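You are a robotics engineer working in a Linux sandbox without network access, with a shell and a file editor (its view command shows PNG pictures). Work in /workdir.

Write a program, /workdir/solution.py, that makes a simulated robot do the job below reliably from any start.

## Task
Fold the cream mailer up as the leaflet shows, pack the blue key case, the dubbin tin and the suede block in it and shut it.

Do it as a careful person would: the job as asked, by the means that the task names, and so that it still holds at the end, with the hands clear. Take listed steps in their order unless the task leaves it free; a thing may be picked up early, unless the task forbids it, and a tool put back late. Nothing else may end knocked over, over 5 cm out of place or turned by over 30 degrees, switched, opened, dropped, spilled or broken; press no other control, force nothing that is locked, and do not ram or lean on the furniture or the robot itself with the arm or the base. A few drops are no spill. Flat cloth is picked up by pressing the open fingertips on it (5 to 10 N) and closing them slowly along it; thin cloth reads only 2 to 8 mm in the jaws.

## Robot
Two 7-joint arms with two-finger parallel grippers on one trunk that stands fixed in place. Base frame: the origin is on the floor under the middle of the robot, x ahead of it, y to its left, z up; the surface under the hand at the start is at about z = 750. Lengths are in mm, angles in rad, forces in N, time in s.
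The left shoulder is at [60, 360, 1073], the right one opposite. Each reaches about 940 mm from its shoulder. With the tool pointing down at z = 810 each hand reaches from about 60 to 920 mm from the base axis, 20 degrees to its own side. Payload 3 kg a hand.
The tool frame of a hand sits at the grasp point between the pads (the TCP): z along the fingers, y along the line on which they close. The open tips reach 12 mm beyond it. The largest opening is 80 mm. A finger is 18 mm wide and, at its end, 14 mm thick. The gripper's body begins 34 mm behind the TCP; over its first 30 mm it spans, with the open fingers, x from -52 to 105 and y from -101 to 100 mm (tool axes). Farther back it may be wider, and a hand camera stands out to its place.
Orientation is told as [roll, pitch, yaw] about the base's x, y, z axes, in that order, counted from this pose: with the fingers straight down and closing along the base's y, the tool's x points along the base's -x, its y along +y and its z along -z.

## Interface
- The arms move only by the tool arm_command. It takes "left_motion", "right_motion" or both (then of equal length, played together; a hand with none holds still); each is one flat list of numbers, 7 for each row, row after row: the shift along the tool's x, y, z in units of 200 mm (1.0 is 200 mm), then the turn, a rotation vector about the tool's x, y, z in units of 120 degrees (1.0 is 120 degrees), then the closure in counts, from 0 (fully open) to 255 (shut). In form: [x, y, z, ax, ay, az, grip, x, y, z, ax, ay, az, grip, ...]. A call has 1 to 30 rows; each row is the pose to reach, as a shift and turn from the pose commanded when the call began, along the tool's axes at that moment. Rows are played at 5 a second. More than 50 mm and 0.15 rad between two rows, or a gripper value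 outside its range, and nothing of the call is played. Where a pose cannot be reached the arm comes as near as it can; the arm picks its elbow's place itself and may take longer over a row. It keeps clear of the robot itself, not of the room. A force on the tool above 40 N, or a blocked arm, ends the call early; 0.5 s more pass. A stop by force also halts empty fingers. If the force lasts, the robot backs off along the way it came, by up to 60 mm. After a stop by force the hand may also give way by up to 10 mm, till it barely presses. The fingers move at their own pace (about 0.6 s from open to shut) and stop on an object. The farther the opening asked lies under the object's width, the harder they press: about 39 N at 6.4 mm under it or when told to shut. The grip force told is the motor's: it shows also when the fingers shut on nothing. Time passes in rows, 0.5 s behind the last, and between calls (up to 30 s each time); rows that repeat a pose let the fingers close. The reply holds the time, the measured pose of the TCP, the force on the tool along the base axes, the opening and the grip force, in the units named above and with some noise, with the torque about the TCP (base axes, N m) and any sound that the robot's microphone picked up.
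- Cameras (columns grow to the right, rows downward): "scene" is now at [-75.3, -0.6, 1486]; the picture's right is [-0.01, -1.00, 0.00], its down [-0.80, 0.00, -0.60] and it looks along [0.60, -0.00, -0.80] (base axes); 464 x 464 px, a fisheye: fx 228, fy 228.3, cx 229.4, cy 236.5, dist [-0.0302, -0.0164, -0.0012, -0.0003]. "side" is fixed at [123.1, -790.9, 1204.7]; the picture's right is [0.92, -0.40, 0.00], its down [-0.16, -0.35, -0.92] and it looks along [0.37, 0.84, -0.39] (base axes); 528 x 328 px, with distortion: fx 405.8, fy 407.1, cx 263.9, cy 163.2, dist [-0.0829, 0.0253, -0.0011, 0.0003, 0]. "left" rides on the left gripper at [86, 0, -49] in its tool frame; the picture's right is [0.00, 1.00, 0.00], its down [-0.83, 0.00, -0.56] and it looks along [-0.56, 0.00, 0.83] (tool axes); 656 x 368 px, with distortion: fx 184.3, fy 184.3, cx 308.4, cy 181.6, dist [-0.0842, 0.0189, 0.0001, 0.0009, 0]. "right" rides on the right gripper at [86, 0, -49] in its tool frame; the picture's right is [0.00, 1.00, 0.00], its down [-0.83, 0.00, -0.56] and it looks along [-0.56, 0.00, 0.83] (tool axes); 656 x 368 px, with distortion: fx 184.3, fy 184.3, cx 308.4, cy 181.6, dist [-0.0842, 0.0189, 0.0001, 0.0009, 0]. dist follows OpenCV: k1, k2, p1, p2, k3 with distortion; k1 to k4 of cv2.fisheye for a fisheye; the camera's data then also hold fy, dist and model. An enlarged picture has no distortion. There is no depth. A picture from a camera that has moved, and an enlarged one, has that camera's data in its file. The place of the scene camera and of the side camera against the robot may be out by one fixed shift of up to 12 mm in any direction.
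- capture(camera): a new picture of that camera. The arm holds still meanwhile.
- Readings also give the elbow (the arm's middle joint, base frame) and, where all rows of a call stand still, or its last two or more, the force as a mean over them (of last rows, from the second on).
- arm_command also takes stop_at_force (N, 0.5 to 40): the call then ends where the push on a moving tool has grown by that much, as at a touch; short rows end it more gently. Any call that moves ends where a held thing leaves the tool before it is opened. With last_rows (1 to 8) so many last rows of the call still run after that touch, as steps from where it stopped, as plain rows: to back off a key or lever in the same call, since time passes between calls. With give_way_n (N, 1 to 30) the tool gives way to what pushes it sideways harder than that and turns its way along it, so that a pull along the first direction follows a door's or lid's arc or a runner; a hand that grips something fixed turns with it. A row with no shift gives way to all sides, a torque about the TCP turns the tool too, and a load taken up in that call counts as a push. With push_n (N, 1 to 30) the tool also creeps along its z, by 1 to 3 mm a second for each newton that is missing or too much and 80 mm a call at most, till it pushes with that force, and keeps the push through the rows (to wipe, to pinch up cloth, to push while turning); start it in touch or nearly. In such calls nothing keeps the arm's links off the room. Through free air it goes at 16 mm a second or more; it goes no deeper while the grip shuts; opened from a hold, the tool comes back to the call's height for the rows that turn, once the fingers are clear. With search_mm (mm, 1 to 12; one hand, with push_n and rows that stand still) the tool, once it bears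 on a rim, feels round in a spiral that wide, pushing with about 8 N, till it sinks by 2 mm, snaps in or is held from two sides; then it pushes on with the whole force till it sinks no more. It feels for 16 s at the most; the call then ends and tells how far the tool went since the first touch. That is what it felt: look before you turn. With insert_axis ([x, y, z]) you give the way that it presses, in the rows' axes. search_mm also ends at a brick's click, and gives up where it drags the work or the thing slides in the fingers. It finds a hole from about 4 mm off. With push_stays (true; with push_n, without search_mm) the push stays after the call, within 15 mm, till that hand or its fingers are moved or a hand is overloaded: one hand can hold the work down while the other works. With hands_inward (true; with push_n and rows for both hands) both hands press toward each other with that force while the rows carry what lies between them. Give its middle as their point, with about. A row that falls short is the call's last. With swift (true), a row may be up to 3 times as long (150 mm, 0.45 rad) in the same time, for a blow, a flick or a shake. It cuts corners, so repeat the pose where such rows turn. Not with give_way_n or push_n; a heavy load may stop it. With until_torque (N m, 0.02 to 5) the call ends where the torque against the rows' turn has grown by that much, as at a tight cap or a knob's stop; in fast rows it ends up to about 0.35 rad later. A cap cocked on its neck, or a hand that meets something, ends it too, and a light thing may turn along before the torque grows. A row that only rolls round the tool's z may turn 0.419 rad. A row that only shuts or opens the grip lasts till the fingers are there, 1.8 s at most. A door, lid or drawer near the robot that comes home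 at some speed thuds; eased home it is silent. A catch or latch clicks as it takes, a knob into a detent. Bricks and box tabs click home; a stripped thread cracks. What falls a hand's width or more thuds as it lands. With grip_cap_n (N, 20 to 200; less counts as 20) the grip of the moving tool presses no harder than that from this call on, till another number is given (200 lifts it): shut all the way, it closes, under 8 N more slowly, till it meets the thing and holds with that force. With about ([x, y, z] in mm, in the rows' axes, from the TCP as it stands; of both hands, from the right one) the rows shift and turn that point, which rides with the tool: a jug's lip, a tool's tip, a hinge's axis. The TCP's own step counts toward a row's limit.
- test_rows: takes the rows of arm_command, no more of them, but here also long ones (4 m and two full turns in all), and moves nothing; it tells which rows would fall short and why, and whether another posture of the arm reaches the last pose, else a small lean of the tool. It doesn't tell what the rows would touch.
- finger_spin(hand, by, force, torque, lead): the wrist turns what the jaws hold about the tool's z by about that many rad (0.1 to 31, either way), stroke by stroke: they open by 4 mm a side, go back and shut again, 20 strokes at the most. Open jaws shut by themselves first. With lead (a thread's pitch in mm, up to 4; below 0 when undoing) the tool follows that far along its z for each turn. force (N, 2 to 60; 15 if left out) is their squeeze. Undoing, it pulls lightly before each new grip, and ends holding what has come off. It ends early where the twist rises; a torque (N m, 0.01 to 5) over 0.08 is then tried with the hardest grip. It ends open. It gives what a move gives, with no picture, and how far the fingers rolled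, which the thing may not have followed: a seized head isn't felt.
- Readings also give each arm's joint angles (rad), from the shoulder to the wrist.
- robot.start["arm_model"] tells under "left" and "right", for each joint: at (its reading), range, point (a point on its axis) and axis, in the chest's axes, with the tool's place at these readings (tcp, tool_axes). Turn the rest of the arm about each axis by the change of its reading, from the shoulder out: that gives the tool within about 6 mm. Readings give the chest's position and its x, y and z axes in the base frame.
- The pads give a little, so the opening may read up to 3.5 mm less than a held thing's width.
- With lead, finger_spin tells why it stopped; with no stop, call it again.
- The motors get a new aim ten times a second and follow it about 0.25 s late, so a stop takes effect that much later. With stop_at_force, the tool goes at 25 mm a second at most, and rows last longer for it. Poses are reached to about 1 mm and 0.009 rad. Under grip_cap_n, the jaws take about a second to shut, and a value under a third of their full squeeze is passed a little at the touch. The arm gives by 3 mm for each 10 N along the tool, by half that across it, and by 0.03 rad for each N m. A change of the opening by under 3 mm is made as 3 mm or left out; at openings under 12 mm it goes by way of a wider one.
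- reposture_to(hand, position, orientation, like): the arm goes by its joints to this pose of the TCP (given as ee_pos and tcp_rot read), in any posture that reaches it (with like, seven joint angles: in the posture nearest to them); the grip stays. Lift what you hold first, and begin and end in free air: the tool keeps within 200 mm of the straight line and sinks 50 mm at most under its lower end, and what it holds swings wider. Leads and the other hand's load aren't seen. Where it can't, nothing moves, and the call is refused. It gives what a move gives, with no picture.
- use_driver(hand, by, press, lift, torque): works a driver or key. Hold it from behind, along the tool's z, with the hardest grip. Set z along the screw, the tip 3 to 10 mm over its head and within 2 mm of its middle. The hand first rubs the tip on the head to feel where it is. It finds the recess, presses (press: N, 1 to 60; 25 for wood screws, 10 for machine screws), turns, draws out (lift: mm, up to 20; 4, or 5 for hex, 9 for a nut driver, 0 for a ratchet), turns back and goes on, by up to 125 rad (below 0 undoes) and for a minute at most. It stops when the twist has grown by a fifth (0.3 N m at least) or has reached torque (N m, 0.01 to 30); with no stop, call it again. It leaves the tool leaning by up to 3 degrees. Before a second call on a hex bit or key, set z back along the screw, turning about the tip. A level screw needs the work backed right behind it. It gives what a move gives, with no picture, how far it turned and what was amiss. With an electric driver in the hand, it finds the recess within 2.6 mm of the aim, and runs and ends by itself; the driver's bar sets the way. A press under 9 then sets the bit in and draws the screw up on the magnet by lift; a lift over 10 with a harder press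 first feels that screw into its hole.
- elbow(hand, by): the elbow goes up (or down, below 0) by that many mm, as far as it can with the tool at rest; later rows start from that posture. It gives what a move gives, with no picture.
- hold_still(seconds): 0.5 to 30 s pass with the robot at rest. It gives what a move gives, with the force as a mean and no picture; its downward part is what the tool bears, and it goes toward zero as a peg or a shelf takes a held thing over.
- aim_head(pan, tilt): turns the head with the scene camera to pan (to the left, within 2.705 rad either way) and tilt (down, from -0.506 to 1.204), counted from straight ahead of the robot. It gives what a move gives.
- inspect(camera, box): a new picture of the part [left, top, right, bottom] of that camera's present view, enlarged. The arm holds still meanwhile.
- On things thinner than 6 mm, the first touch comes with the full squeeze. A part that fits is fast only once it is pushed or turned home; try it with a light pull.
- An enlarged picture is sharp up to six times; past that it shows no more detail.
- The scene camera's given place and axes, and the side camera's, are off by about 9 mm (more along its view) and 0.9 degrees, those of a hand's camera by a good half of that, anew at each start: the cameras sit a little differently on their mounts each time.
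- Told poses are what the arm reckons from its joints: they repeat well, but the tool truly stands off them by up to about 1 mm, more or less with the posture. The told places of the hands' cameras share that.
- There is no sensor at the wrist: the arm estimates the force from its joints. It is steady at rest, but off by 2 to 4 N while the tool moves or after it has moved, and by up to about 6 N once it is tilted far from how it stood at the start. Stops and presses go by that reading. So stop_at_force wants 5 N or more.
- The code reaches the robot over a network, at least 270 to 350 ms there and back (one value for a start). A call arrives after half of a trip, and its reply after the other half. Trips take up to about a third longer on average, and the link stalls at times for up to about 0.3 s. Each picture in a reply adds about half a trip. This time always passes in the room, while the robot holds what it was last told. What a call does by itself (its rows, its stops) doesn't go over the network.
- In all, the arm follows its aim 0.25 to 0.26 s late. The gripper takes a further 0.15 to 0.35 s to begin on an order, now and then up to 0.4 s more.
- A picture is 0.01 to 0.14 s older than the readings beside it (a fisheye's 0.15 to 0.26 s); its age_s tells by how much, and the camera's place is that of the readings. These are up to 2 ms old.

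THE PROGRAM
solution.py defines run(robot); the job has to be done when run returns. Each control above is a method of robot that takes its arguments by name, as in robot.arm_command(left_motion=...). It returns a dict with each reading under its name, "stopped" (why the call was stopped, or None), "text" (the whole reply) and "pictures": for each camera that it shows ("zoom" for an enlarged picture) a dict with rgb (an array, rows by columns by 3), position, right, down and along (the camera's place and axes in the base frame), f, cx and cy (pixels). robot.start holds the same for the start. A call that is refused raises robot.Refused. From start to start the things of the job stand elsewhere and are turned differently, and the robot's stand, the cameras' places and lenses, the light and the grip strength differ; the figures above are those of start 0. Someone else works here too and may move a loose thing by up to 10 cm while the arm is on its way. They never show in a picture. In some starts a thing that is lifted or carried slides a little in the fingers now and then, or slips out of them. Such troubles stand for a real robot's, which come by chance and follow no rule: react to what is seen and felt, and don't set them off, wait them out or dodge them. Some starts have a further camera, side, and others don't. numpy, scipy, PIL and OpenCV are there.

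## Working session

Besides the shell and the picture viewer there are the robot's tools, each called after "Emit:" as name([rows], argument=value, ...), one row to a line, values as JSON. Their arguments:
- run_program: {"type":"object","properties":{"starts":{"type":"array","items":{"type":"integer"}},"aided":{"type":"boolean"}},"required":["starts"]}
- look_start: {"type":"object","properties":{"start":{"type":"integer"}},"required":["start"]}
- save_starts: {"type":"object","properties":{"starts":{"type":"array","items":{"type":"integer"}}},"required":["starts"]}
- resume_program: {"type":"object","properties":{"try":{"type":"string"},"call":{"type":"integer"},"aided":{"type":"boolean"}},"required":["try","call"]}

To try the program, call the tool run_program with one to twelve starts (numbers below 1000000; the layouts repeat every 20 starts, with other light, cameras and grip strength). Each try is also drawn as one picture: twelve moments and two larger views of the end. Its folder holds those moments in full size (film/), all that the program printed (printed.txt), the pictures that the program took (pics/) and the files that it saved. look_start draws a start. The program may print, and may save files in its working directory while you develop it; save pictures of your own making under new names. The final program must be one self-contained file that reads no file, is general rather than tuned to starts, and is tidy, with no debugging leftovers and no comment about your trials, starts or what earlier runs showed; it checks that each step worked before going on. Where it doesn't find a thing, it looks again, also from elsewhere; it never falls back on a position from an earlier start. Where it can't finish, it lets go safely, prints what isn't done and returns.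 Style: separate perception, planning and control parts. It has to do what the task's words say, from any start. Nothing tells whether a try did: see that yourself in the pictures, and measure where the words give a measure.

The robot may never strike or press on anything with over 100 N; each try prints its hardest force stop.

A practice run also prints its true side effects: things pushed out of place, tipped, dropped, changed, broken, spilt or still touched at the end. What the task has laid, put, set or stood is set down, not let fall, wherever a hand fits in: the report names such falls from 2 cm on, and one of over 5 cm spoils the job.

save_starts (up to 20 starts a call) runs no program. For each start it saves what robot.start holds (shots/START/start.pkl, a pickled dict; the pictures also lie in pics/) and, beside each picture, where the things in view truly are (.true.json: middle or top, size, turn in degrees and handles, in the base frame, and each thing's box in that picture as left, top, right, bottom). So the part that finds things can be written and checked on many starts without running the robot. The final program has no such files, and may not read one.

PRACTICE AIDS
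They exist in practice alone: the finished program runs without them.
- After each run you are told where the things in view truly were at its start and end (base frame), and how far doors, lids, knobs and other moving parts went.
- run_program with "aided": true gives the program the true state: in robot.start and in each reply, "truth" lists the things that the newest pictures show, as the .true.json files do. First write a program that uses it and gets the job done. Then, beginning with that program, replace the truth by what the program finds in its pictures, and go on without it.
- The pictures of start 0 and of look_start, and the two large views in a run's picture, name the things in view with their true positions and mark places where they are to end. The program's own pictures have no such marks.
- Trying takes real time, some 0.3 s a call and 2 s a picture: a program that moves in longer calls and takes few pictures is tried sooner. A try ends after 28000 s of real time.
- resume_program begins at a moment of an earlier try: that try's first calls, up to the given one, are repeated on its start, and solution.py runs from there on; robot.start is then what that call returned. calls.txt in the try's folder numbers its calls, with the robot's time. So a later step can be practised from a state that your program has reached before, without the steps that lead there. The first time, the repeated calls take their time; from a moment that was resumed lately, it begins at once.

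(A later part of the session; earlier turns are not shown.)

Emit:
run_program(starts=[352,373,394,415,436,457,478,499,507,521,549,563])

```text
start 352: the program ran to its end; ended at 1000 s after 460 calls; force stops 0; side effects: none; picture: runs/074_start352/film.png
truly, at the start (base frame, mm): cream mailer middle [439.0, 43.0, 751.0], turned -88.0 degrees; blue key case middle [549.0, 298.0, 758.0], turned -177.0 degrees; cream mailer inside top [443.0, 43.0, 753.0], turned -88.0 degrees; dubbin tin middle [489.0, -299.0, 758.0], turned 176.0 degrees; suede block middle [364.0, -391.0, 758.0], turned 9.0 degrees; cream mailer left lid wing middle [608.0, 155.0, 751.0], turned to 0.0 degrees (shut 90.0, open 0.0); cream mailer right inner wall middle [447.0, -148.0, 751.0], turned to 0.0 degrees (shut 90.0, open 0.0); leaflet middle [761.0, -182.0, 895.0], turned -103.0 degrees; cream mailer left back ear middle [520.0, 161.0, 751.0], turned to 0.0 degrees (shut 90.0, open 0.0); cream mailer right wall top middle [445.0, -114.0, 751.0], turned to 0.0 degrees (shut 90.0, open 0.0); cream mailer tuck flap middle [693.0, 53.0, 751.0], turned to -0.0 degrees (shut 90.0, open 0.0); cream mailer lid middle [611.0, 50.0, 751.0], turned to -0.0 degrees (shut 90.0, open 0.0); cream mailer right outer wall middle [444.0, -81.0, 751.0], turned to -0.0 degrees (shut 90.0, open 0.0); cream mailer right back ear middle [529.0, -68.0, 751.0], turned to 0.0 degrees (shut 90.0, open 0.0); cream mailer left inner wall middle [431.0, 234.0, 751.0], turned to 0.0 degrees (shut 90.0, open 0.0); cream mailer left wall top middle [433.0, 201.0, 751.0], turned to 0.0 degrees (shut 90.0, open 0.0)
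truly, at the end (base frame, mm): cream mailer middle [467.0, 8.0, 751.0], turned -91.0 degrees; blue key case middle [470.0, 50.0, 761.0], turned 179.0 degrees; cream mailer inside top [471.0, 8.0, 753.0], turned -91.0 degrees; dubbin tin middle [473.0, -35.0, 761.0], turned -178.0 degrees; suede block middle [472.0, 9.0, 761.0], turned -1.0 degrees; cream mailer left wall top middle [469.0, 98.0, 812.0], turned to 92.5 degrees (shut 90.0, open 0.0); cream mailer right wall top middle [465.0, -82.0, 813.0], turned to 90.2 degrees (shut 90.0, open 0.0); cream mailer left outer wall middle [469.0, 101.0, 782.0], turned to 89.6 degrees (shut 90.0, open 0.0); cream mailer left lid wing middle [470.0, 87.0, 789.0], turned to 97.8 degrees (shut 90.0, open 0.0); leaflet middle [761.0, -182.0, 895.0], turned -103.0 degrees; cream mailer left inner wall middle [468.0, 94.0, 782.0], turned to 86.8 degrees (shut 90.0, open 0.0); cream mailer left back ear middle [500.0, 97.0, 781.0], turned to 89.5 degrees (shut 90.0, open 0.0); cream mailer left front ear middle [437.0, 99.0, 781.0], turned to 89.5 degrees (shut 90.0, open 0.0); cream mailer right outer wall middle [465.0, -86.0, 782.0], turned to 89.5 degrees (shut 90.0, open 0.0); cream mailer right lid wing middle [467.0, -69.0, 790.0], turned to 103.2 degrees (shut 90.0, open 0.0); cream mailer right back ear middle [497.0, -83.0, 781.0], turned to 89.5 degrees (shut 90.0, open 0.0)
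truly, parts that move: cream mailer left lid wing turns from 90 (shut) to 0 (open) degrees: 0 at the start, 0 to 172 on the way, 97.8 at the end; cream mailer right inner wall turns from 90 (shut) to 0 (open) degrees: 0 at the start, 0 to 108.6 on the way, 89.1 at the end; cream mailer left back ear turns from 90 (shut) to 0 (open) degrees: 0 at the start, -18.6 to 150 on the way, 89.5 at the end; cream mailer right wall top turns from 90 (shut) to 0 (open) degrees: 0 at the start, -0.1 to 91.4 on the way, 90.2 at the end; cream mailer tuck flap turns from 90 (shut) to 0 (open) degrees: -0 at the start, -0 to 116 on the way, 88.1 at the end; cream mailer lid turns from 90 (shut) to 0 (open) degrees: -0 at the start, -1.8 to 91.5 on the way, 91.3 at the end; cream mailer right outer wall turns from 90 (shut) to 0 (open) degrees: -0 at the start, -0 to 90.4 on the way, 89.5 at the end; cream mailer right back ear turns from 90 (shut) to 0 (open) degrees: 0 at the start, -18.6 to 151.8 on the way, 89.5 at the end
The mailer is folded, packed and shut.

start 373: the program ran to its end; ended at 996 s after 445 calls; force stops 1, the hardest at 40 N; side effects: none; picture: runs/074_start373/film.png
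truly, at the start (base frame, mm): cream mailer middle [489.0, 103.0, 751.0], turned -125.0 degrees; blue key case middle [607.0, 377.0, 758.0], turned -126.0 degrees; cream mailer inside top [492.0, 101.0, 753.0], turned -125.0 degrees; dubbin tin middle [629.0, -183.0, 758.0], turned 120.0 degrees; suede block middle [474.0, -154.0, 758.0], turned 168.0 degrees; cream mailer right lid wing middle [571.0, -81.0, 751.0], turned to 0.0 degrees (shut 90.0, open 0.0); cream mailer left inner wall middle [598.0, 260.0, 751.0], turned to 0.0 degrees (shut 90.0, open 0.0); cream mailer left wall top middle [579.0, 233.0, 751.0], turned to 0.0 degrees (shut 90.0, open 0.0); cream mailer right back ear middle [493.0, -40.0, 751.0], turned to 0.0 degrees (shut 90.0, open 0.0); cream mailer left outer wall middle [560.0, 205.0, 751.0], turned to -0.0 degrees (shut 90.0, open 0.0); cream mailer lid middle [630.0, 5.0, 751.0], turned to -0.0 degrees (shut 90.0, open 0.0); cream mailer left back ear middle [625.0, 149.0, 751.0], turned to 0.0 degrees (shut 90.0, open 0.0); cream mailer left front ear middle [484.0, 246.0, 751.0], turned to -0.0 degrees (shut 90.0, open 0.0); cream mailer tuck flap middle [697.0, -42.0, 751.0], turned to -0.0 degrees (shut 90.0, open 0.0); leaflet middle [851.0, 134.0, 895.0], turned -85.0 degrees; cream mailer back wall middle [560.0, 53.0, 751.0], turned to -0.0 degrees (shut 90.0, open 0.0)
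truly, at the end (base frame, mm): cream mailer middle [502.0, 50.0, 751.0], turned -92.0 degrees; blue key case middle [509.0, 92.0, 761.0], turned -1.0 degrees; cream mailer inside top [506.0, 50.0, 753.0], turned -92.0 degrees; dubbin tin middle [504.0, 11.0, 761.0], turned 110.0 degrees; suede block middle [508.0, 51.0, 761.0], turned 179.0 degrees; cream mailer left wall top middle [506.0, 140.0, 813.0], turned to 90.3 degrees (shut 90.0, open 0.0); cream mailer left outer wall middle [506.0, 143.0, 782.0], turned to 89.5 degrees (shut 90.0, open 0.0); cream mailer left lid wing middle [507.0, 128.0, 789.0], turned to 99.9 degrees (shut 90.0, open 0.0); cream mailer left front ear middle [474.0, 141.0, 781.0], turned to 89.5 degrees (shut 90.0, open 0.0); cream mailer left inner wall middle [506.0, 136.0, 782.0], turned to 89.0 degrees (shut 90.0, open 0.0); cream mailer left back ear middle [537.0, 139.0, 781.0], turned to 89.5 degrees (shut 90.0, open 0.0); cream mailer lid middle [504.0, 50.0, 811.0], turned to 91.4 degrees (shut 90.0, open 0.0); cream mailer right wall top middle [499.0, -40.0, 812.0], turned to 91.2 degrees (shut 90.0, open 0.0); cream mailer tuck flap middle [449.0, 52.0, 783.0], turned to 88.1 degrees (shut 90.0, open 0.0); cream mailer front wall middle [446.0, 52.0, 782.0], turned to 89.3 degrees (shut 90.0, open 0.0); cream mailer right outer wall middle [499.0, -44.0, 782.0], turned to 89.5 degrees (shut 90.0, open 0.0)
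truly, parts that move: cream mailer right lid wing turns from 90 (shut) to 0 (open) degrees: 0 at the start, 0 to 172 on the way, 103.2 at the end; cream mailer left inner wall turns from 90 (shut) to 0 (open) degrees: 0 at the start, 0 to 108 on the way, 89 at the end; cream mailer left wall top turns from 90 (shut) to 0 (open) degrees: 0 at the start, -0.2 to 91 on the way, 90.3 at the end; cream mailer right back ear turns from 90 (shut) to 0 (open) degrees: 0 at the start, -17.6 to 151.6 on the way, 89.5 at the end; cream mailer left outer wall turns from 90 (shut) to 0 (open) degrees: -0 at the start, -0 to 90.4 on the way, 89.5 at the end; cream mailer lid turns from 90 (shut) to 0 (open) degrees: -0 at the start, -1.7 to 91.5 on the way, 91.4 at the end; cream mailer left back ear turns from 90 (shut) to 0 (open) degrees: 0 at the start, -17.6 to 151 on the way, 89.5 at the end; cream mailer left front ear turns from 90 (shut) to 0 (open) degrees: -0 at the start, -19 to 164.4 on the way, 89.5 at the end
The mailer is folded, packed and shut.

start 394: the program ran to its end; ended at 1545 s after 713 calls; force stops 13, the hardest at 40 N; side effects: none; picture: runs/074_start394/film.png
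truly, at the start (base frame, mm): cream mailer middle [530.0, 0.0, 751.0], turned 67.0 degrees; blue key case middle [587.0, 334.0, 758.0], turned 70.0 degrees; cream mailer inside top [526.0, 1.0, 753.0], turned 67.0 degrees; dubbin tin middle [401.0, -285.0, 758.0], turned -69.0 degrees; suede block middle [619.0, -249.0, 758.0], turned 6.0 degrees; cream mailer left inner wall middle [454.0, -176.0, 751.0], turned to 0.0 degrees (shut 90.0, open 0.0); cream mailer left wall top middle [467.0, -145.0, 751.0], turned to 0.0 degrees (shut 90.0, open 0.0); cream mailer left front ear middle [563.0, -140.0, 751.0], turned to -0.0 degrees (shut 90.0, open 0.0); cream mailer left outer wall middle [480.0, -114.0, 751.0], turned to -0.0 degrees (shut 90.0, open 0.0); cream mailer right back ear middle [497.0, 139.0, 751.0], turned to 0.0 degrees (shut 90.0, open 0.0); cream mailer right wall top middle [593.0, 144.0, 751.0], turned to 0.0 degrees (shut 90.0, open 0.0); cream mailer right outer wall middle [579.0, 113.0, 751.0], turned to -0.0 degrees (shut 90.0, open 0.0); cream mailer right inner wall middle [606.0, 175.0, 751.0], turned to 0.0 degrees (shut 90.0, open 0.0); cream mailer right lid wing middle [413.0, 164.0, 751.0], turned to 0.0 degrees (shut 90.0, open 0.0); cream mailer left back ear middle [406.0, -72.0, 751.0], turned to 0.0 degrees (shut 90.0, open 0.0); cream mailer back wall middle [450.0, 34.0, 751.0], turned to -0.0 degrees (shut 90.0, open 0.0)
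truly, at the end (base frame, mm): cream mailer middle [502.0, 12.0, 751.0], turned -94.0 degrees; blue key case middle [506.0, 54.0, 761.0], turned 176.0 degrees; cream mailer inside top [506.0, 11.0, 753.0], turned -94.0 degrees; dubbin tin middle [502.0, -29.0, 761.0], turned -75.0 degrees; suede block middle [507.0, 12.0, 761.0], turned -3.0 degrees; cream mailer left wall top middle [509.0, 102.0, 813.0], turned to 88.9 degrees (shut 90.0, open 0.0); cream mailer right wall top middle [496.0, -78.0, 813.0], turned to 89.5 degrees (shut 90.0, open 0.0); cream mailer left outer wall middle [509.0, 105.0, 782.0], turned to 89.5 degrees (shut 90.0, open 0.0); cream mailer left front ear middle [477.0, 104.0, 781.0], turned to 89.5 degrees (shut 90.0, open 0.0); cream mailer left lid wing middle [510.0, 90.0, 789.0], turned to 99.2 degrees (shut 90.0, open 0.0); cream mailer left inner wall middle [509.0, 98.0, 783.0], turned to 90.4 degrees (shut 90.0, open 0.0); cream mailer left back ear middle [541.0, 99.0, 781.0], turned to 89.5 degrees (shut 90.0, open 0.0); cream mailer right outer wall middle [496.0, -82.0, 782.0], turned to 89.5 degrees (shut 90.0, open 0.0); cream mailer right lid wing middle [498.0, -65.0, 789.0], turned to 103.2 degrees (shut 90.0, open 0.0); cream mailer right inner wall middle [496.0, -74.0, 783.0], turned to 89.9 degrees (shut 90.0, open 0.0); cream mailer right front ear middle [464.0, -76.0, 781.0], turned to 89.5 degrees (shut 90.0, open 0.0)
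truly, parts that move: cream mailer left inner wall turns from 90 (shut) to 0 (open) degrees: 0 at the start, -0.2 to 109.5 on the way, 90.4 at the end; cream mailer left wall top turns from 90 (shut) to 0 (open) degrees: 0 at the start, -0.3 to 89.9 on the way, 88.9 at the end; cream mailer left front ear turns from 90 (shut) to 0 (open) degrees: -0 at the start, -19.1 to 163.9 on the way, 89.5 at the end; cream mailer left outer wall turns from 90 (shut) to 0 (open) degrees: -0 at the start, -0.1 to 90.4 on the way, 89.5 at the end; cream mailer right back ear turns from 90 (shut) to 0 (open) degrees: 0 at the start, -17.7 to 152 on the way, 89.5 at the end; cream mailer right wall top turns from 90 (shut) to 0 (open) degrees: 0 at the start, -0.1 to 90.7 on the way, 89.5 at the end; cream mailer right outer wall turns from 90 (shut) to 0 (open) degrees: -0 at the start, -0.1 to 90.4 on the way, 89.5 at the end; cream mailer right inner wall turns from 90 (shut) to 0 (open) degrees: 0 at the start, 0 to 113.7 on the way, 89.9 at the end
The mailer is folded, packed and shut.

start 415: the program ran to its end; ended at 998 s after 453 calls; force stops 0; side effects: none; picture: runs/074_start415/film.png
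truly, at the start (base frame, mm): cream mailer middle [493.0, 52.0, 751.0], turned -66.0 degrees; blue key case middle [565.0, 358.0, 758.0], turned -45.0 degrees; cream mailer inside top [496.0, 53.0, 753.0], turned -66.0 degrees; dubbin tin middle [544.0, -228.0, 758.0], turned -55.0 degrees; suede block middle [666.0, -278.0, 758.0], turned 22.0 degrees; cream mailer left back ear middle [524.0, 192.0, 751.0], turned to 0.0 degrees (shut 90.0, open 0.0); cream mailer left wall top middle [428.0, 196.0, 751.0], turned to 0.0 degrees (shut 90.0, open 0.0); cream mailer left outer wall middle [442.0, 165.0, 751.0], turned to -0.0 degrees (shut 90.0, open 0.0); cream mailer left inner wall middle [414.0, 226.0, 751.0], turned to 0.0 degrees (shut 90.0, open 0.0); cream mailer left lid wing middle [608.0, 218.0, 751.0], turned to 0.0 degrees (shut 90.0, open 0.0); cream mailer left front ear middle [367.0, 121.0, 751.0], turned to -0.0 degrees (shut 90.0, open 0.0); cream mailer back wall middle [572.0, 87.0, 751.0], turned to -0.0 degrees (shut 90.0, open 0.0); cream mailer lid middle [650.0, 122.0, 751.0], turned to -0.0 degrees (shut 90.0, open 0.0); cream mailer right inner wall middle [571.0, -123.0, 751.0], turned to 0.0 degrees (shut 90.0, open 0.0); cream mailer front wall middle [413.0, 16.0, 751.0], turned to 0.0 degrees (shut 90.0, open 0.0); cream mailer right wall top middle [557.0, -92.0, 751.0], turned to 0.0 degrees (shut 90.0, open 0.0)
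truly, at the end (base frame, mm): cream mailer middle [498.0, 14.0, 751.0], turned -90.0 degrees; blue key case middle [502.0, 55.0, 761.0], turned -1.0 degrees; cream mailer inside top [502.0, 14.0, 753.0], turned -90.0 degrees; dubbin tin middle [502.0, -26.0, 761.0], turned -31.0 degrees; suede block middle [503.0, 13.0, 761.0], turned 1.0 degrees; cream mailer left wall top middle [498.0, 104.0, 812.0], turned to 91.4 degrees (shut 90.0, open 0.0); cream mailer right wall top middle [497.0, -76.0, 813.0], turned to 90.2 degrees (shut 90.0, open 0.0); cream mailer left outer wall middle [499.0, 107.0, 782.0], turned to 89.5 degrees (shut 90.0, open 0.0); cream mailer left lid wing middle [500.0, 93.0, 789.0], turned to 97.9 degrees (shut 90.0, open 0.0); cream mailer left front ear middle [467.0, 104.0, 781.0], turned to 89.5 degrees (shut 90.0, open 0.0); cream mailer left inner wall middle [498.0, 100.0, 782.0], turned to 87.9 degrees (shut 90.0, open 0.0); cream mailer left back ear middle [530.0, 104.0, 781.0], turned to 89.5 degrees (shut 90.0, open 0.0); cream mailer right outer wall middle [497.0, -80.0, 782.0], turned to 89.5 degrees (shut 90.0, open 0.0); cream mailer right lid wing middle [499.0, -63.0, 789.0], turned to 103.2 degrees (shut 90.0, open 0.0); cream mailer right front ear middle [465.0, -76.0, 781.0], turned to 89.5 degrees (shut 90.0, open 0.0); cream mailer right inner wall middle [497.0, -73.0, 782.0], turned to 89.1 degrees (shut 90.0, open 0.0)
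truly, parts that move: cream mailer left back ear turns from 90 (shut) to 0 (open) degrees: 0 at the start, -17.1 to 149.8 on the way, 89.5 at the end; cream mailer left wall top turns from 90 (shut) to 0 (open) degrees: 0 at the start, -0.2 to 92 on the way, 91.4 at the end; cream mailer left outer wall turns from 90 (shut) to 0 (open) degrees: -0 at the start, -0 to 90.4 on the way, 89.5 at the end; cream mailer left inner wall turns from 90 (shut) to 0 (open) degrees: 0 at the start, 0 to 104.1 on the way, 87.9 at the end; cream mailer left lid wing turns from 90 (shut) to 0 (open) degrees: 0 at the start, 0 to 172 on the way, 97.9 at the end; cream mailer left front ear turns from 90 (shut) to 0 (open) degrees: -0 at the start, -19.6 to 164.2 on the way, 89.5 at the end; cream mailer back wall turns from 90 (shut) to 0 (open) degrees: -0 at the start, -0 to 144.8 on the way, 90 at the end; cream mailer lid turns from 90 (shut) to 0 (open) degrees: -0 at the start, -1.9 to 91.5 on the way, 91.4 at the end
The mailer is folded, packed and shut.

start 436: the program ran to its end; ended at 1051 s after 490 calls; force stops 1, the hardest at 40 N; side effects: none; picture: runs/074_start436/film.png
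truly, at the start (base frame, mm): cream mailer middle [417.0, 24.0, 751.0], turned -65.0 degrees; blue key case middle [768.0, 326.0, 758.0], turned -165.0 degrees; cream mailer inside top [421.0, 26.0, 753.0], turned -65.0 degrees; dubbin tin middle [486.0, -256.0, 758.0], turned -19.0 degrees; suede block middle [556.0, -249.0, 758.0], turned 77.0 degrees; cream mailer left lid wing middle [529.0, 192.0, 751.0], turned to 0.0 degrees (shut 90.0, open 0.0); cream mailer right inner wall middle [499.0, -149.0, 751.0], turned to 0.0 degrees (shut 90.0, open 0.0); cream mailer left back ear middle [445.0, 165.0, 751.0], turned to 0.0 degrees (shut 90.0, open 0.0); cream mailer right wall top middle [484.0, -119.0, 751.0], turned to 0.0 degrees (shut 90.0, open 0.0); cream mailer lid middle [573.0, 98.0, 751.0], turned to -0.0 degrees (shut 90.0, open 0.0); cream mailer left outer wall middle [364.0, 136.0, 751.0], turned to -0.0 degrees (shut 90.0, open 0.0); cream mailer left wall top middle [350.0, 167.0, 751.0], turned to 0.0 degrees (shut 90.0, open 0.0); cream mailer back wall middle [496.0, 61.0, 751.0], turned to -0.0 degrees (shut 90.0, open 0.0); cream mailer right outer wall middle [470.0, -88.0, 751.0], turned to -0.0 degrees (shut 90.0, open 0.0); cream mailer left inner wall middle [335.0, 197.0, 751.0], turned to 0.0 degrees (shut 90.0, open 0.0); cream mailer right back ear middle [544.0, -43.0, 751.0], turned to 0.0 degrees (shut 90.0, open 0.0)
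truly, at the end (base frame, mm): cream mailer middle [479.0, 21.0, 751.0], turned -99.0 degrees; blue key case middle [485.0, 63.0, 761.0], turned 172.0 degrees; cream mailer inside top [483.0, 21.0, 753.0], turned -99.0 degrees; dubbin tin middle [485.0, -20.0, 761.0], turned 13.0 degrees; suede block middle [484.0, 22.0, 761.0], turned -8.0 degrees; cream mailer left wall top middle [493.0, 110.0, 812.0], turned to 92.0 degrees (shut 90.0, open 0.0); cream mailer right wall top middle [465.0, -68.0, 812.0], turned to 92.9 degrees (shut 90.0, open 0.0); cream mailer left outer wall middle [493.0, 114.0, 782.0], turned to 89.5 degrees (shut 90.0, open 0.0); cream mailer left front ear middle [461.0, 115.0, 781.0], turned to 89.5 degrees (shut 90.0, open 0.0); cream mailer left lid wing middle [492.0, 99.0, 789.0], turned to 97.8 degrees (shut 90.0, open 0.0); cream mailer left inner wall middle [492.0, 107.0, 782.0], turned to 87.4 degrees (shut 90.0, open 0.0); cream mailer left back ear middle [524.0, 105.0, 781.0], turned to 89.5 degrees (shut 90.0, open 0.0); cream mailer right outer wall middle [464.0, -71.0, 782.0], turned to 89.6 degrees (shut 90.0, open 0.0); cream mailer right back ear middle [496.0, -73.0, 781.0], turned to 89.5 degrees (shut 90.0, open 0.0); cream mailer right lid wing middle [468.0, -55.0, 789.0], turned to 103.2 degrees (shut 90.0, open 0.0); cream mailer right inner wall middle [465.0, -64.0, 782.0], turned to 86.4 degrees (shut 90.0, open 0.0)
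truly, parts that move: cream mailer left lid wing turns from 90 (shut) to 0 (open) degrees: 0 at the start, 0 to 172 on the way, 97.8 at the end; cream mailer right inner wall turns from 90 (shut) to 0 (open) degrees: 0 at the start, 0 to 110.3 on the way, 86.4 at the end; cream mailer left back ear turns from 90 (shut) to 0 (open) degrees: 0 at the start, -18.5 to 150.5 on the way, 89.5 at the end; cream mailer right wall top turns from 90 (shut) to 0 (open) degrees: 0 at the start, -0.1 to 94 on the way, 92.9 at the end; cream mailer lid turns from 90 (shut) to 0 (open) degrees: -0 at the start, -2.1 to 91.5 on the way, 91.4 at the end; cream mailer left outer wall turns from 90 (shut) to 0 (open) degrees: -0 at the start, -0 to 90.4 on the way, 89.5 at the end; cream mailer left wall top turns from 90 (shut) to 0 (open) degrees: 0 at the start, -0.2 to 92.5 on the way, 92 at the end; cream mailer back wall turns from 90 (shut) to 0 (open) degrees: -0 at the start, -0 to 145.4 on the way, 90.1 at the end
The mailer is folded, packed and shut.

start 457: the program ran to its end; ended at 1105 s after 488 calls; force stops 0; side effects: none; picture: runs/074_start457/film.png
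truly, at the start (base frame, mm): cream mailer middle [403.0, 3.0, 751.0], turned -91.0 degrees; blue key case middle [623.0, 300.0, 758.0], turned -105.0 degrees; cream mailer inside top [407.0, 3.0, 753.0], turned -91.0 degrees; dubbin tin middle [423.0, -266.0, 758.0], turned 6.0 degrees; suede block middle [618.0, -174.0, 758.0], turned -155.0 degrees; cream mailer left back ear middle [490.0, 117.0, 751.0], turned to 0.0 degrees (shut 90.0, open 0.0); cream mailer left lid wing middle [577.0, 105.0, 751.0], turned to 0.0 degrees (shut 90.0, open 0.0); cream mailer left inner wall middle [405.0, 194.0, 751.0], turned to 0.0 degrees (shut 90.0, open 0.0); cream mailer left wall top middle [404.0, 161.0, 751.0], turned to 0.0 degrees (shut 90.0, open 0.0); cream mailer left outer wall middle [404.0, 127.0, 751.0], turned to -0.0 degrees (shut 90.0, open 0.0); cream mailer right inner wall middle [401.0, -188.0, 751.0], turned to 0.0 degrees (shut 90.0, open 0.0); cream mailer right back ear middle [487.0, -113.0, 751.0], turned to 0.0 degrees (shut 90.0, open 0.0); cream mailer right wall top middle [401.0, -155.0, 751.0], turned to 0.0 degrees (shut 90.0, open 0.0); cream mailer lid middle [575.0, 1.0, 751.0], turned to -0.0 degrees (shut 90.0, open 0.0); cream mailer back wall middle [490.0, 2.0, 751.0], turned to -0.0 degrees (shut 90.0, open 0.0); cream mailer right lid wing middle [575.0, -104.0, 751.0], turned to 0.0 degrees (shut 90.0, open 0.0)
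truly, at the end (base frame, mm): cream mailer middle [452.0, 7.0, 751.0], turned -93.0 degrees; blue key case middle [458.0, 49.0, 761.0], turned -2.0 degrees; cream mailer inside top [456.0, 7.0, 753.0], turned -93.0 degrees; dubbin tin middle [455.0, -33.0, 761.0], turned -63.0 degrees; suede block middle [458.0, 8.0, 761.0], turned 178.0 degrees; cream mailer left wall top middle [457.0, 97.0, 813.0], turned to 89.1 degrees (shut 90.0, open 0.0); cream mailer right wall top middle [447.0, -83.0, 812.0], turned to 90.8 degrees (shut 90.0, open 0.0); cream mailer left outer wall middle [457.0, 100.0, 782.0], turned to 89.5 degrees (shut 90.0, open 0.0); cream mailer left lid wing middle [458.0, 85.0, 789.0], turned to 100.0 degrees (shut 90.0, open 0.0); cream mailer left inner wall middle [457.0, 93.0, 783.0], turned to 90.3 degrees (shut 90.0, open 0.0); cream mailer left back ear middle [488.0, 95.0, 781.0], turned to 89.5 degrees (shut 90.0, open 0.0); cream mailer left front ear middle [425.0, 99.0, 781.0], turned to 89.5 degrees (shut 90.0, open 0.0); cream mailer right outer wall middle [446.0, -87.0, 782.0], turned to 89.5 degrees (shut 90.0, open 0.0); cream mailer right back ear middle [478.0, -85.0, 781.0], turned to 89.5 degrees (shut 90.0, open 0.0); cream mailer right lid wing middle [449.0, -70.0, 789.0], turned to 103.2 degrees (shut 90.0, open 0.0); cream mailer right inner wall middle [447.0, -79.0, 782.0], turned to 88.5 degrees (shut 90.0, open 0.0)
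truly, parts that move: cream mailer left back ear turns from 90 (shut) to 0 (open) degrees: 0 at the start, -19.7 to 149.1 on the way, 89.5 at the end; cream mailer left lid wing turns from 90 (shut) to 0 (open) degrees: 0 at the start, 0 to 172 on the way, 100 at the end; cream mailer left inner wall turns from 90 (shut) to 0 (open) degrees: 0 at the start, 0 to 109.3 on the way, 90.3 at the end; cream mailer left wall top turns from 90 (shut) to 0 (open) degrees: 0 at the start, -0.2 to 91 on the way, 89.1 at the end; cream mailer left outer wall turns from 90 (shut) to 0 (open) degrees: -0 at the start, -0 to 90.5 on the way, 89.5 at the end; cream mailer right inner wall turns from 90 (shut) to 0 (open) degrees: 0 at the start, 0 to 105.2 on the way, 88.5 at the end; cream mailer right back ear turns from 90 (shut) to 0 (open) degrees: 0 at the start, -19.7 to 150 on the way, 89.5 at the end; cream mailer right wall top turns from 90 (shut) to 0 (open) degrees: 0 at the start, -0.1 to 91.5 on the way, 90.8 at the end
The mailer is folded, packed and shut.

start 478: the program ran to its end; ended at 1195 s after 537 calls; force stops 3, the hardest at 40 N; side effects: none; picture: runs/074_start478/film.png
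truly, at the start (base frame, mm): cream mailer middle [456.0, 34.0, 751.0], turned -75.0 degrees; blue key case middle [695.0, 279.0, 758.0], turned 79.0 degrees; cream mailer inside top [460.0, 35.0, 753.0], turned -75.0 degrees; dubbin tin middle [724.0, -172.0, 758.0], turned 80.0 degrees; suede block middle [613.0, -211.0, 758.0], turned 58.0 degrees; cream mailer right inner wall middle [507.0, -150.0, 751.0], turned to 0.0 degrees (shut 90.0, open 0.0); cream mailer right wall top middle [498.0, -118.0, 751.0], turned to 0.0 degrees (shut 90.0, open 0.0); cream mailer left back ear middle [508.0, 167.0, 751.0], turned to 0.0 degrees (shut 90.0, open 0.0); cream mailer left wall top middle [414.0, 186.0, 751.0], turned to 0.0 degrees (shut 90.0, open 0.0); cream mailer right outer wall middle [489.0, -86.0, 751.0], turned to -0.0 degrees (shut 90.0, open 0.0); cream mailer left inner wall middle [405.0, 218.0, 751.0], turned to 0.0 degrees (shut 90.0, open 0.0); cream mailer left outer wall middle [423.0, 153.0, 751.0], turned to -0.0 degrees (shut 90.0, open 0.0); cream mailer right back ear middle [569.0, -54.0, 751.0], turned to 0.0 degrees (shut 90.0, open 0.0); cream mailer left lid wing middle [595.0, 181.0, 751.0], turned to 0.0 degrees (shut 90.0, open 0.0); cream mailer right front ear middle [404.0, -100.0, 751.0], turned to -0.0 degrees (shut 90.0, open 0.0); cream mailer left front ear middle [343.0, 122.0, 751.0], turned to -0.0 degrees (shut 90.0, open 0.0)
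truly, at the end (base frame, mm): cream mailer middle [512.0, 46.0, 751.0], turned -93.0 degrees; blue key case middle [516.0, 91.0, 761.0], turned 179.0 degrees; cream mailer inside top [516.0, 46.0, 753.0], turned -93.0 degrees; dubbin tin middle [514.0, 8.0, 761.0], turned 74.0 degrees; suede block middle [518.0, 47.0, 761.0], turned -2.0 degrees; cream mailer left wall top middle [516.0, 136.0, 812.0], turned to 90.9 degrees (shut 90.0, open 0.0); cream mailer left outer wall middle [517.0, 139.0, 782.0], turned to 89.5 degrees (shut 90.0, open 0.0); cream mailer left front ear middle [485.0, 137.0, 781.0], turned to 89.5 degrees (shut 90.0, open 0.0); cream mailer left lid wing middle [517.0, 124.0, 789.0], turned to 98.8 degrees (shut 90.0, open 0.0); cream mailer left inner wall middle [516.0, 132.0, 782.0], turned to 88.4 degrees (shut 90.0, open 0.0); cream mailer left back ear middle [548.0, 134.0, 781.0], turned to 89.5 degrees (shut 90.0, open 0.0); cream mailer lid middle [513.0, 46.0, 811.0], turned to 91.4 degrees (shut 90.0, open 0.0); cream mailer right wall top middle [507.0, -44.0, 813.0], turned to 89.7 degrees (shut 90.0, open 0.0); cream mailer tuck flap middle [458.0, 49.0, 782.0], turned to 88.1 degrees (shut 90.0, open 0.0); cream mailer front wall middle [455.0, 49.0, 782.0], turned to 89.6 degrees (shut 90.0, open 0.0); cream mailer right outer wall middle [507.0, -48.0, 782.0], turned to 89.5 degrees (shut 90.0, open 0.0)
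truly, parts that move: cream mailer right inner wall turns from 90 (shut) to 0 (open) degrees: 0 at the start, 0 to 110.2 on the way, 89.6 at the end; cream mailer right wall top turns from 90 (shut) to 0 (open) degrees: 0 at the start, -0.1 to 90.9 on the way, 89.7 at the end; cream mailer left back ear turns from 90 (shut) to 0 (open) degrees: 0 at the start, -16.9 to 150.3 on the way, 89.5 at the end; cream mailer left wall top turns from 90 (shut) to 0 (open) degrees: 0 at the start, -0.3 to 92 on the way, 90.9 at the end; cream mailer right outer wall turns from 90 (shut) to 0 (open) degrees: -0 at the start, -0 to 90.4 on the way, 89.5 at the end; cream mailer left inner wall turns from 90 (shut) to 0 (open) degrees: 0 at the start, -0.2 to 108.5 on the way, 88.4 at the end; cream mailer left outer wall turns from 90 (shut) to 0 (open) degrees: -0 at the start, -0 to 90.3 on the way, 89.5 at the end; cream mailer right back ear turns from 90 (shut) to 0 (open) degrees: 0 at the start, -16.9 to 149.1 on the way, 89.5 at the end
The mailer is folded, packed and shut.

start 499: the program ran to its end; ended at 1188 s after 525 calls; force stops 0; side effects: none; picture: runs/074_start499/film.png
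truly, at the start (base frame, mm): cream mailer middle [535.0, 36.0, 751.0], turned 82.0 degrees; blue key case middle [578.0, 333.0, 758.0], turned 136.0 degrees; cream mailer inside top [531.0, 37.0, 753.0], turned 82.0 degrees; dubbin tin middle [569.0, -248.0, 758.0], turned 47.0 degrees; suede block middle [737.0, -216.0, 758.0], turned -137.0 degrees; cream mailer right inner wall middle [560.0, 226.0, 751.0], turned to 0.0 degrees (shut 90.0, open 0.0); cream mailer right wall top middle [555.0, 193.0, 751.0], turned to 0.0 degrees (shut 90.0, open 0.0); cream mailer right outer wall middle [551.0, 159.0, 751.0], turned to -0.0 degrees (shut 90.0, open 0.0); cream mailer right back ear middle [465.0, 162.0, 751.0], turned to 0.0 degrees (shut 90.0, open 0.0); cream mailer right front ear middle [635.0, 139.0, 751.0], turned to -0.0 degrees (shut 90.0, open 0.0); cream mailer left inner wall middle [510.0, -153.0, 751.0], turned to 0.0 degrees (shut 90.0, open 0.0); cream mailer right lid wing middle [377.0, 163.0, 751.0], turned to 0.0 degrees (shut 90.0, open 0.0); cream mailer left wall top middle [514.0, -120.0, 751.0], turned to 0.0 degrees (shut 90.0, open 0.0); cream mailer left outer wall middle [518.0, -86.0, 751.0], turned to -0.0 degrees (shut 90.0, open 0.0); cream mailer back wall middle [448.0, 48.0, 751.0], turned to -0.0 degrees (shut 90.0, open 0.0); cream mailer left back ear middle [435.0, -66.0, 751.0], turned to 0.0 degrees (shut 90.0, open 0.0)
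truly, at the end (base frame, mm): cream mailer middle [494.0, 9.0, 751.0], turned -94.0 degrees; blue key case middle [500.0, 51.0, 761.0], turned 177.0 degrees; cream mailer inside top [498.0, 8.0, 753.0], turned -94.0 degrees; dubbin tin middle [494.0, -31.0, 761.0], turned 81.0 degrees; suede block middle [499.0, 10.0, 761.0], turned 176.0 degrees; cream mailer left wall top middle [501.0, 99.0, 813.0], turned to 89.3 degrees (shut 90.0, open 0.0); cream mailer right wall top middle [487.0, -81.0, 812.0], turned to 93.0 degrees (shut 90.0, open 0.0); cream mailer left outer wall middle [501.0, 102.0, 782.0], turned to 89.5 degrees (shut 90.0, open 0.0); cream mailer left front ear middle [469.0, 101.0, 781.0], turned to 89.5 degrees (shut 90.0, open 0.0); cream mailer left lid wing middle [502.0, 86.0, 789.0], turned to 100.1 degrees (shut 90.0, open 0.0); cream mailer left inner wall middle [501.0, 95.0, 783.0], turned to 90.0 degrees (shut 90.0, open 0.0); cream mailer left back ear middle [533.0, 96.0, 781.0], turned to 89.5 degrees (shut 90.0, open 0.0); cream mailer right outer wall middle [487.0, -84.0, 782.0], turned to 89.6 degrees (shut 90.0, open 0.0); cream mailer right lid wing middle [490.0, -68.0, 790.0], turned to 103.2 degrees (shut 90.0, open 0.0); cream mailer right back ear middle [519.0, -84.0, 781.0], turned to 89.5 degrees (shut 90.0, open 0.0); cream mailer right inner wall middle [488.0, -77.0, 782.0], turned to 86.3 degrees (shut 90.0, open 0.0)
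truly, parts that move: cream mailer right inner wall turns from 90 (shut) to 0 (open) degrees: 0 at the start, -0.1 to 109.3 on the way, 86.3 at the end; cream mailer right wall top turns from 90 (shut) to 0 (open) degrees: 0 at the start, -0.1 to 94.1 on the way, 93 at the end; cream mailer right outer wall turns from 90 (shut) to 0 (open) degrees: -0 at the start, -0 to 90.4 on the way, 89.6 at the end; cream mailer right back ear turns from 90 (shut) to 0 (open) degrees: 0 at the start, -19.1 to 150.8 on the way, 89.5 at the end; cream mailer right front ear turns from 90 (shut) to 0 (open) degrees: -0 at the start, -20.2 to 164.5 on the way, 89.5 at the end; cream mailer left inner wall turns from 90 (shut) to 0 (open) degrees: 0 at the start, 0 to 107.7 on the way, 90 at the end; cream mailer right lid wing turns from 90 (shut) to 0 (open) degrees: 0 at the start, 0 to 172 on the way, 103.2 at the end; cream mailer left wall top turns from 90 (shut) to 0 (open) degrees: 0 at the start, -0.2 to 90.5 on the way, 89.3 at the end
The mailer is folded, packed and shut.

start 507: the program ran to its end; ended at 1079 s after 500 calls; force stops 0; side effects: none; picture: runs/074_start507/film.png
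truly, at the start (base frame, mm): cream mailer middle [464.0, -6.0, 751.0], turned -105.0 degrees; blue key case middle [643.0, 181.0, 758.0], turned 70.0 degrees; cream mailer inside top [468.0, -7.0, 753.0], turned -105.0 degrees; dubbin tin middle [640.0, -297.0, 758.0], turned -144.0 degrees; suede block middle [524.0, -262.0, 758.0], turned -22.0 degrees; cream mailer right lid wing middle [605.0, -152.0, 751.0], turned to 0.0 degrees (shut 90.0, open 0.0); cream mailer right back ear middle [517.0, -140.0, 751.0], turned to 0.0 degrees (shut 90.0, open 0.0); cream mailer left inner wall middle [514.0, 178.0, 751.0], turned to 0.0 degrees (shut 90.0, open 0.0); cream mailer left wall top middle [505.0, 146.0, 751.0], turned to 0.0 degrees (shut 90.0, open 0.0); cream mailer right inner wall middle [415.0, -191.0, 751.0], turned to 0.0 degrees (shut 90.0, open 0.0); cream mailer left back ear middle [577.0, 82.0, 751.0], turned to 0.0 degrees (shut 90.0, open 0.0); cream mailer right wall top middle [424.0, -159.0, 751.0], turned to 0.0 degrees (shut 90.0, open 0.0); cream mailer left outer wall middle [497.0, 113.0, 751.0], turned to -0.0 degrees (shut 90.0, open 0.0); cream mailer right outer wall middle [432.0, -126.0, 751.0], turned to -0.0 degrees (shut 90.0, open 0.0); cream mailer lid middle [631.0, -51.0, 751.0], turned to -0.0 degrees (shut 90.0, open 0.0); cream mailer left lid wing middle [659.0, 50.0, 751.0], turned to 0.0 degrees (shut 90.0, open 0.0)
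truly, at the end (base frame, mm): cream mailer middle [503.0, 14.0, 751.0], turned -97.0 degrees; blue key case middle [510.0, 55.0, 761.0], turned 175.0 degrees; cream mailer inside top [507.0, 13.0, 753.0], turned -97.0 degrees; dubbin tin middle [506.0, -27.0, 761.0], turned -146.0 degrees; suede block middle [513.0, 14.0, 761.0], turned -6.0 degrees; cream mailer left wall top middle [514.0, 103.0, 813.0], turned to 88.8 degrees (shut 90.0, open 0.0); cream mailer right wall top middle [492.0, -76.0, 813.0], turned to 89.4 degrees (shut 90.0, open 0.0); cream mailer left front ear middle [483.0, 107.0, 781.0], turned to 89.5 degrees (shut 90.0, open 0.0); cream mailer left outer wall middle [515.0, 107.0, 782.0], turned to 89.5 degrees (shut 90.0, open 0.0); cream mailer left lid wing middle [515.0, 93.0, 789.0], turned to 93.9 degrees (shut 90.0, open 0.0); cream mailer left inner wall middle [514.0, 99.0, 783.0], turned to 90.5 degrees (shut 90.0, open 0.0); cream mailer left back ear middle [546.0, 99.0, 781.0], turned to 89.5 degrees (shut 90.0, open 0.0); cream mailer right outer wall middle [492.0, -79.0, 782.0], turned to 89.5 degrees (shut 90.0, open 0.0); cream mailer right lid wing middle [495.0, -63.0, 789.0], turned to 103.2 degrees (shut 90.0, open 0.0); cream mailer right back ear middle [524.0, -80.0, 781.0], turned to 89.5 degrees (shut 90.0, open 0.0); cream mailer right inner wall middle [493.0, -72.0, 783.0], turned to 89.9 degrees (shut 90.0, open 0.0)
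truly, parts that move: cream mailer right lid wing turns from 90 (shut) to 0 (open) degrees: 0 at the start, 0 to 172 on the way, 103.2 at the end; cream mailer right back ear turns from 90 (shut) to 0 (open) degrees: 0 at the start, -17.8 to 150.5 on the way, 89.5 at the end; cream mailer left inner wall turns from 90 (shut) to 0 (open) degrees: 0 at the start, 0 to 110.7 on the way, 90.5 at the end; cream mailer left wall top turns from 90 (shut) to 0 (open) degrees: 0 at the start, -0.2 to 90.3 on the way, 88.8 at the end; cream mailer right inner wall turns from 90 (shut) to 0 (open) degrees: 0 at the start, 0 to 113.7 on the way, 89.9 at the end; cream mailer left back ear turns from 90 (shut) to 0 (open) degrees: 0 at the start, -17.8 to 150.3 on the way, 89.5 at the end; cream mailer right wall top turns from 90 (shut) to 0 (open) degrees: 0 at the start, -0.1 to 90.7 on the way, 89.4 at the end; cream mailer left outer wall turns from 90 (shut) to 0 (open) degrees: -0 at the start, -0 to 90.4 on the way, 89.5 at the end
The mailer is folded, packed and shut.

start 521: the program ran to its end; ended at 998 s after 453 calls; force stops 0; side effects: none; picture: runs/074_start521/film.png
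truly, at the start (base frame, mm): cream mailer middle [434.0, -136.0, 751.0], turned -63.0 degrees; blue key case middle [533.0, 226.0, 758.0], turned -9.0 degrees; cream mailer inside top [438.0, -134.0, 753.0], turned -63.0 degrees; dubbin tin middle [626.0, -308.0, 758.0], turned 59.0 degrees; suede block middle [712.0, -278.0, 758.0], turned 34.0 degrees; cream mailer right inner wall middle [522.0, -306.0, 751.0], turned to 0.0 degrees (shut 90.0, open 0.0); cream mailer right wall top middle [506.0, -276.0, 751.0], turned to 0.0 degrees (shut 90.0, open 0.0); cream mailer right outer wall middle [491.0, -246.0, 751.0], turned to -0.0 degrees (shut 90.0, open 0.0); cream mailer right front ear middle [411.0, -277.0, 751.0], turned to -0.0 degrees (shut 90.0, open 0.0); cream mailer right back ear middle [563.0, -199.0, 751.0], turned to 0.0 degrees (shut 90.0, open 0.0); cream mailer left inner wall middle [347.0, 34.0, 751.0], turned to 0.0 degrees (shut 90.0, open 0.0); cream mailer left wall top middle [362.0, 4.0, 751.0], turned to 0.0 degrees (shut 90.0, open 0.0); cream mailer left back ear middle [458.0, 5.0, 751.0], turned to 0.0 degrees (shut 90.0, open 0.0); cream mailer left outer wall middle [378.0, -26.0, 751.0], turned to -0.0 degrees (shut 90.0, open 0.0); cream mailer front wall middle [357.0, -176.0, 751.0], turned to 0.0 degrees (shut 90.0, open 0.0); cream mailer right lid wing middle [636.0, -150.0, 751.0], turned to 0.0 degrees (shut 90.0, open 0.0)
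truly, at the end (base frame, mm): cream mailer middle [493.0, 10.0, 751.0], turned -92.0 degrees; blue key case middle [499.0, 51.0, 761.0], turned -3.0 degrees; cream mailer inside top [497.0, 10.0, 753.0], turned -92.0 degrees; dubbin tin middle [498.0, -31.0, 761.0], turned 62.0 degrees; suede block middle [498.0, 9.0, 761.0], turned -1.0 degrees; cream mailer left wall top middle [496.0, 100.0, 812.0], turned to 91.7 degrees (shut 90.0, open 0.0); cream mailer right wall top middle [490.0, -81.0, 812.0], turned to 92.7 degrees (shut 90.0, open 0.0); cream mailer left outer wall middle [496.0, 103.0, 782.0], turned to 89.5 degrees (shut 90.0, open 0.0); cream mailer left lid wing middle [497.0, 88.0, 789.0], turned to 97.9 degrees (shut 90.0, open 0.0); cream mailer left front ear middle [465.0, 101.0, 781.0], turned to 89.5 degrees (shut 90.0, open 0.0); cream mailer left inner wall middle [496.0, 96.0, 782.0], turned to 87.7 degrees (shut 90.0, open 0.0); cream mailer left back ear middle [528.0, 99.0, 781.0], turned to 89.5 degrees (shut 90.0, open 0.0); cream mailer right outer wall middle [490.0, -84.0, 782.0], turned to 89.6 degrees (shut 90.0, open 0.0); cream mailer right lid wing middle [492.0, -67.0, 789.0], turned to 103.2 degrees (shut 90.0, open 0.0); cream mailer right inner wall middle [490.0, -77.0, 782.0], turned to 86.6 degrees (shut 90.0, open 0.0); cream mailer right front ear middle [459.0, -79.0, 781.0], turned to 89.5 degrees (shut 90.0, open 0.0)
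truly, parts that move: cream mailer right inner wall turns from 90 (shut) to 0 (open) degrees: 0 at the start, 0 to 110.1 on the way, 86.6 at the end; cream mailer right wall top turns from 90 (shut) to 0 (open) degrees: 0 at the start, -0.1 to 93.9 on the way, 92.7 at the end; cream mailer right outer wall turns from 90 (shut) to 0 (open) degrees: -0 at the start, -0 to 90.4 on the way, 89.6 at the end; cream mailer right front ear turns from 90 (shut) to 0 (open) degrees: -0 at the start, -19.7 to 165.7 on the way, 89.5 at the end; cream mailer right back ear turns from 90 (shut) to 0 (open) degrees: 0 at the start, -18 to 150.1 on the way, 89.5 at the end; cream mailer left inner wall turns from 90 (shut) to 0 (open) degrees: 0 at the start, -0.1 to 109.1 on the way, 87.7 at the end; cream mailer left wall top turns from 90 (shut) to 0 (open) degrees: 0 at the start, -0.2 to 92.3 on the way, 91.7 at the end; cream mailer left back ear turns from 90 (shut) to 0 (open) degrees: 0 at the start, -18 to 149.8 on the way, 89.5 at the end
The mailer is folded, packed and shut.

start 549: the program ran to its end; ended at 1192 s after 539 calls; force stops 0; side effects: none; picture: runs/074_start549/film.png
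truly, at the start (base frame, mm): cream mailer middle [514.0, 137.0, 751.0], turned 147.0 degrees; blue key case middle [490.0, 380.0, 758.0], turned 68.0 degrees; cream mailer inside top [511.0, 133.0, 753.0], turned 147.0 degrees; dubbin tin middle [646.0, -102.0, 758.0], turned -90.0 degrees; suede block middle [573.0, -176.0, 758.0], turned -5.0 degrees; cream mailer right front ear middle [463.0, 271.0, 751.0], turned to -0.0 degrees (shut 90.0, open 0.0); cream mailer front wall middle [561.0, 209.0, 751.0], turned to 0.0 degrees (shut 90.0, open 0.0); cream mailer right outer wall middle [409.0, 204.0, 751.0], turned to -0.0 degrees (shut 90.0, open 0.0); cream mailer right wall top middle [381.0, 222.0, 751.0], turned to 0.0 degrees (shut 90.0, open 0.0); cream mailer right inner wall middle [353.0, 240.0, 751.0], turned to 0.0 degrees (shut 90.0, open 0.0); cream mailer left lid wing middle [508.0, -66.0, 751.0], turned to 0.0 degrees (shut 90.0, open 0.0); cream mailer left back ear middle [564.0, 2.0, 751.0], turned to 0.0 degrees (shut 90.0, open 0.0); cream mailer left inner wall middle [674.0, 33.0, 751.0], turned to 0.0 degrees (shut 90.0, open 0.0); cream mailer right back ear middle [371.0, 127.0, 751.0], turned to 0.0 degrees (shut 90.0, open 0.0); cream mailer left wall top middle [646.0, 51.0, 751.0], turned to 0.0 degrees (shut 90.0, open 0.0); cream mailer left front ear middle [657.0, 146.0, 751.0], turned to -0.0 degrees (shut 90.0, open 0.0)
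truly, at the end (base frame, mm): cream mailer middle [498.0, 94.0, 751.0], turned -92.0 degrees; blue key case middle [504.0, 137.0, 761.0], turned 179.0 degrees; cream mailer inside top [502.0, 94.0, 753.0], turned -92.0 degrees; dubbin tin middle [500.0, 53.0, 761.0], turned -98.0 degrees; suede block middle [503.0, 96.0, 761.0], turned -1.0 degrees; cream mailer left wall top middle [501.0, 184.0, 812.0], turned to 90.5 degrees (shut 90.0, open 0.0); cream mailer left lid wing middle [502.0, 172.0, 789.0], turned to 100.2 degrees (shut 90.0, open 0.0); cream mailer left outer wall middle [501.0, 188.0, 782.0], turned to 89.5 degrees (shut 90.0, open 0.0); cream mailer left front ear middle [469.0, 185.0, 781.0], turned to 89.5 degrees (shut 90.0, open 0.0); cream mailer left inner wall middle [501.0, 180.0, 782.0], turned to 88.8 degrees (shut 90.0, open 0.0); cream mailer left back ear middle [532.0, 183.0, 781.0], turned to 89.5 degrees (shut 90.0, open 0.0); cream mailer lid middle [500.0, 94.0, 811.0], turned to 91.4 degrees (shut 90.0, open 0.0); cream mailer tuck flap middle [445.0, 96.0, 783.0], turned to 88.1 degrees (shut 90.0, open 0.0); cream mailer front wall middle [441.0, 96.0, 782.0], turned to 89.4 degrees (shut 90.0, open 0.0); cream mailer back wall middle [555.0, 92.0, 782.0], turned to 89.8 degrees (shut 90.0, open 0.0); cream mailer right wall top middle [495.0, 4.0, 812.0], turned to 91.6 degrees (shut 90.0, open 0.0)
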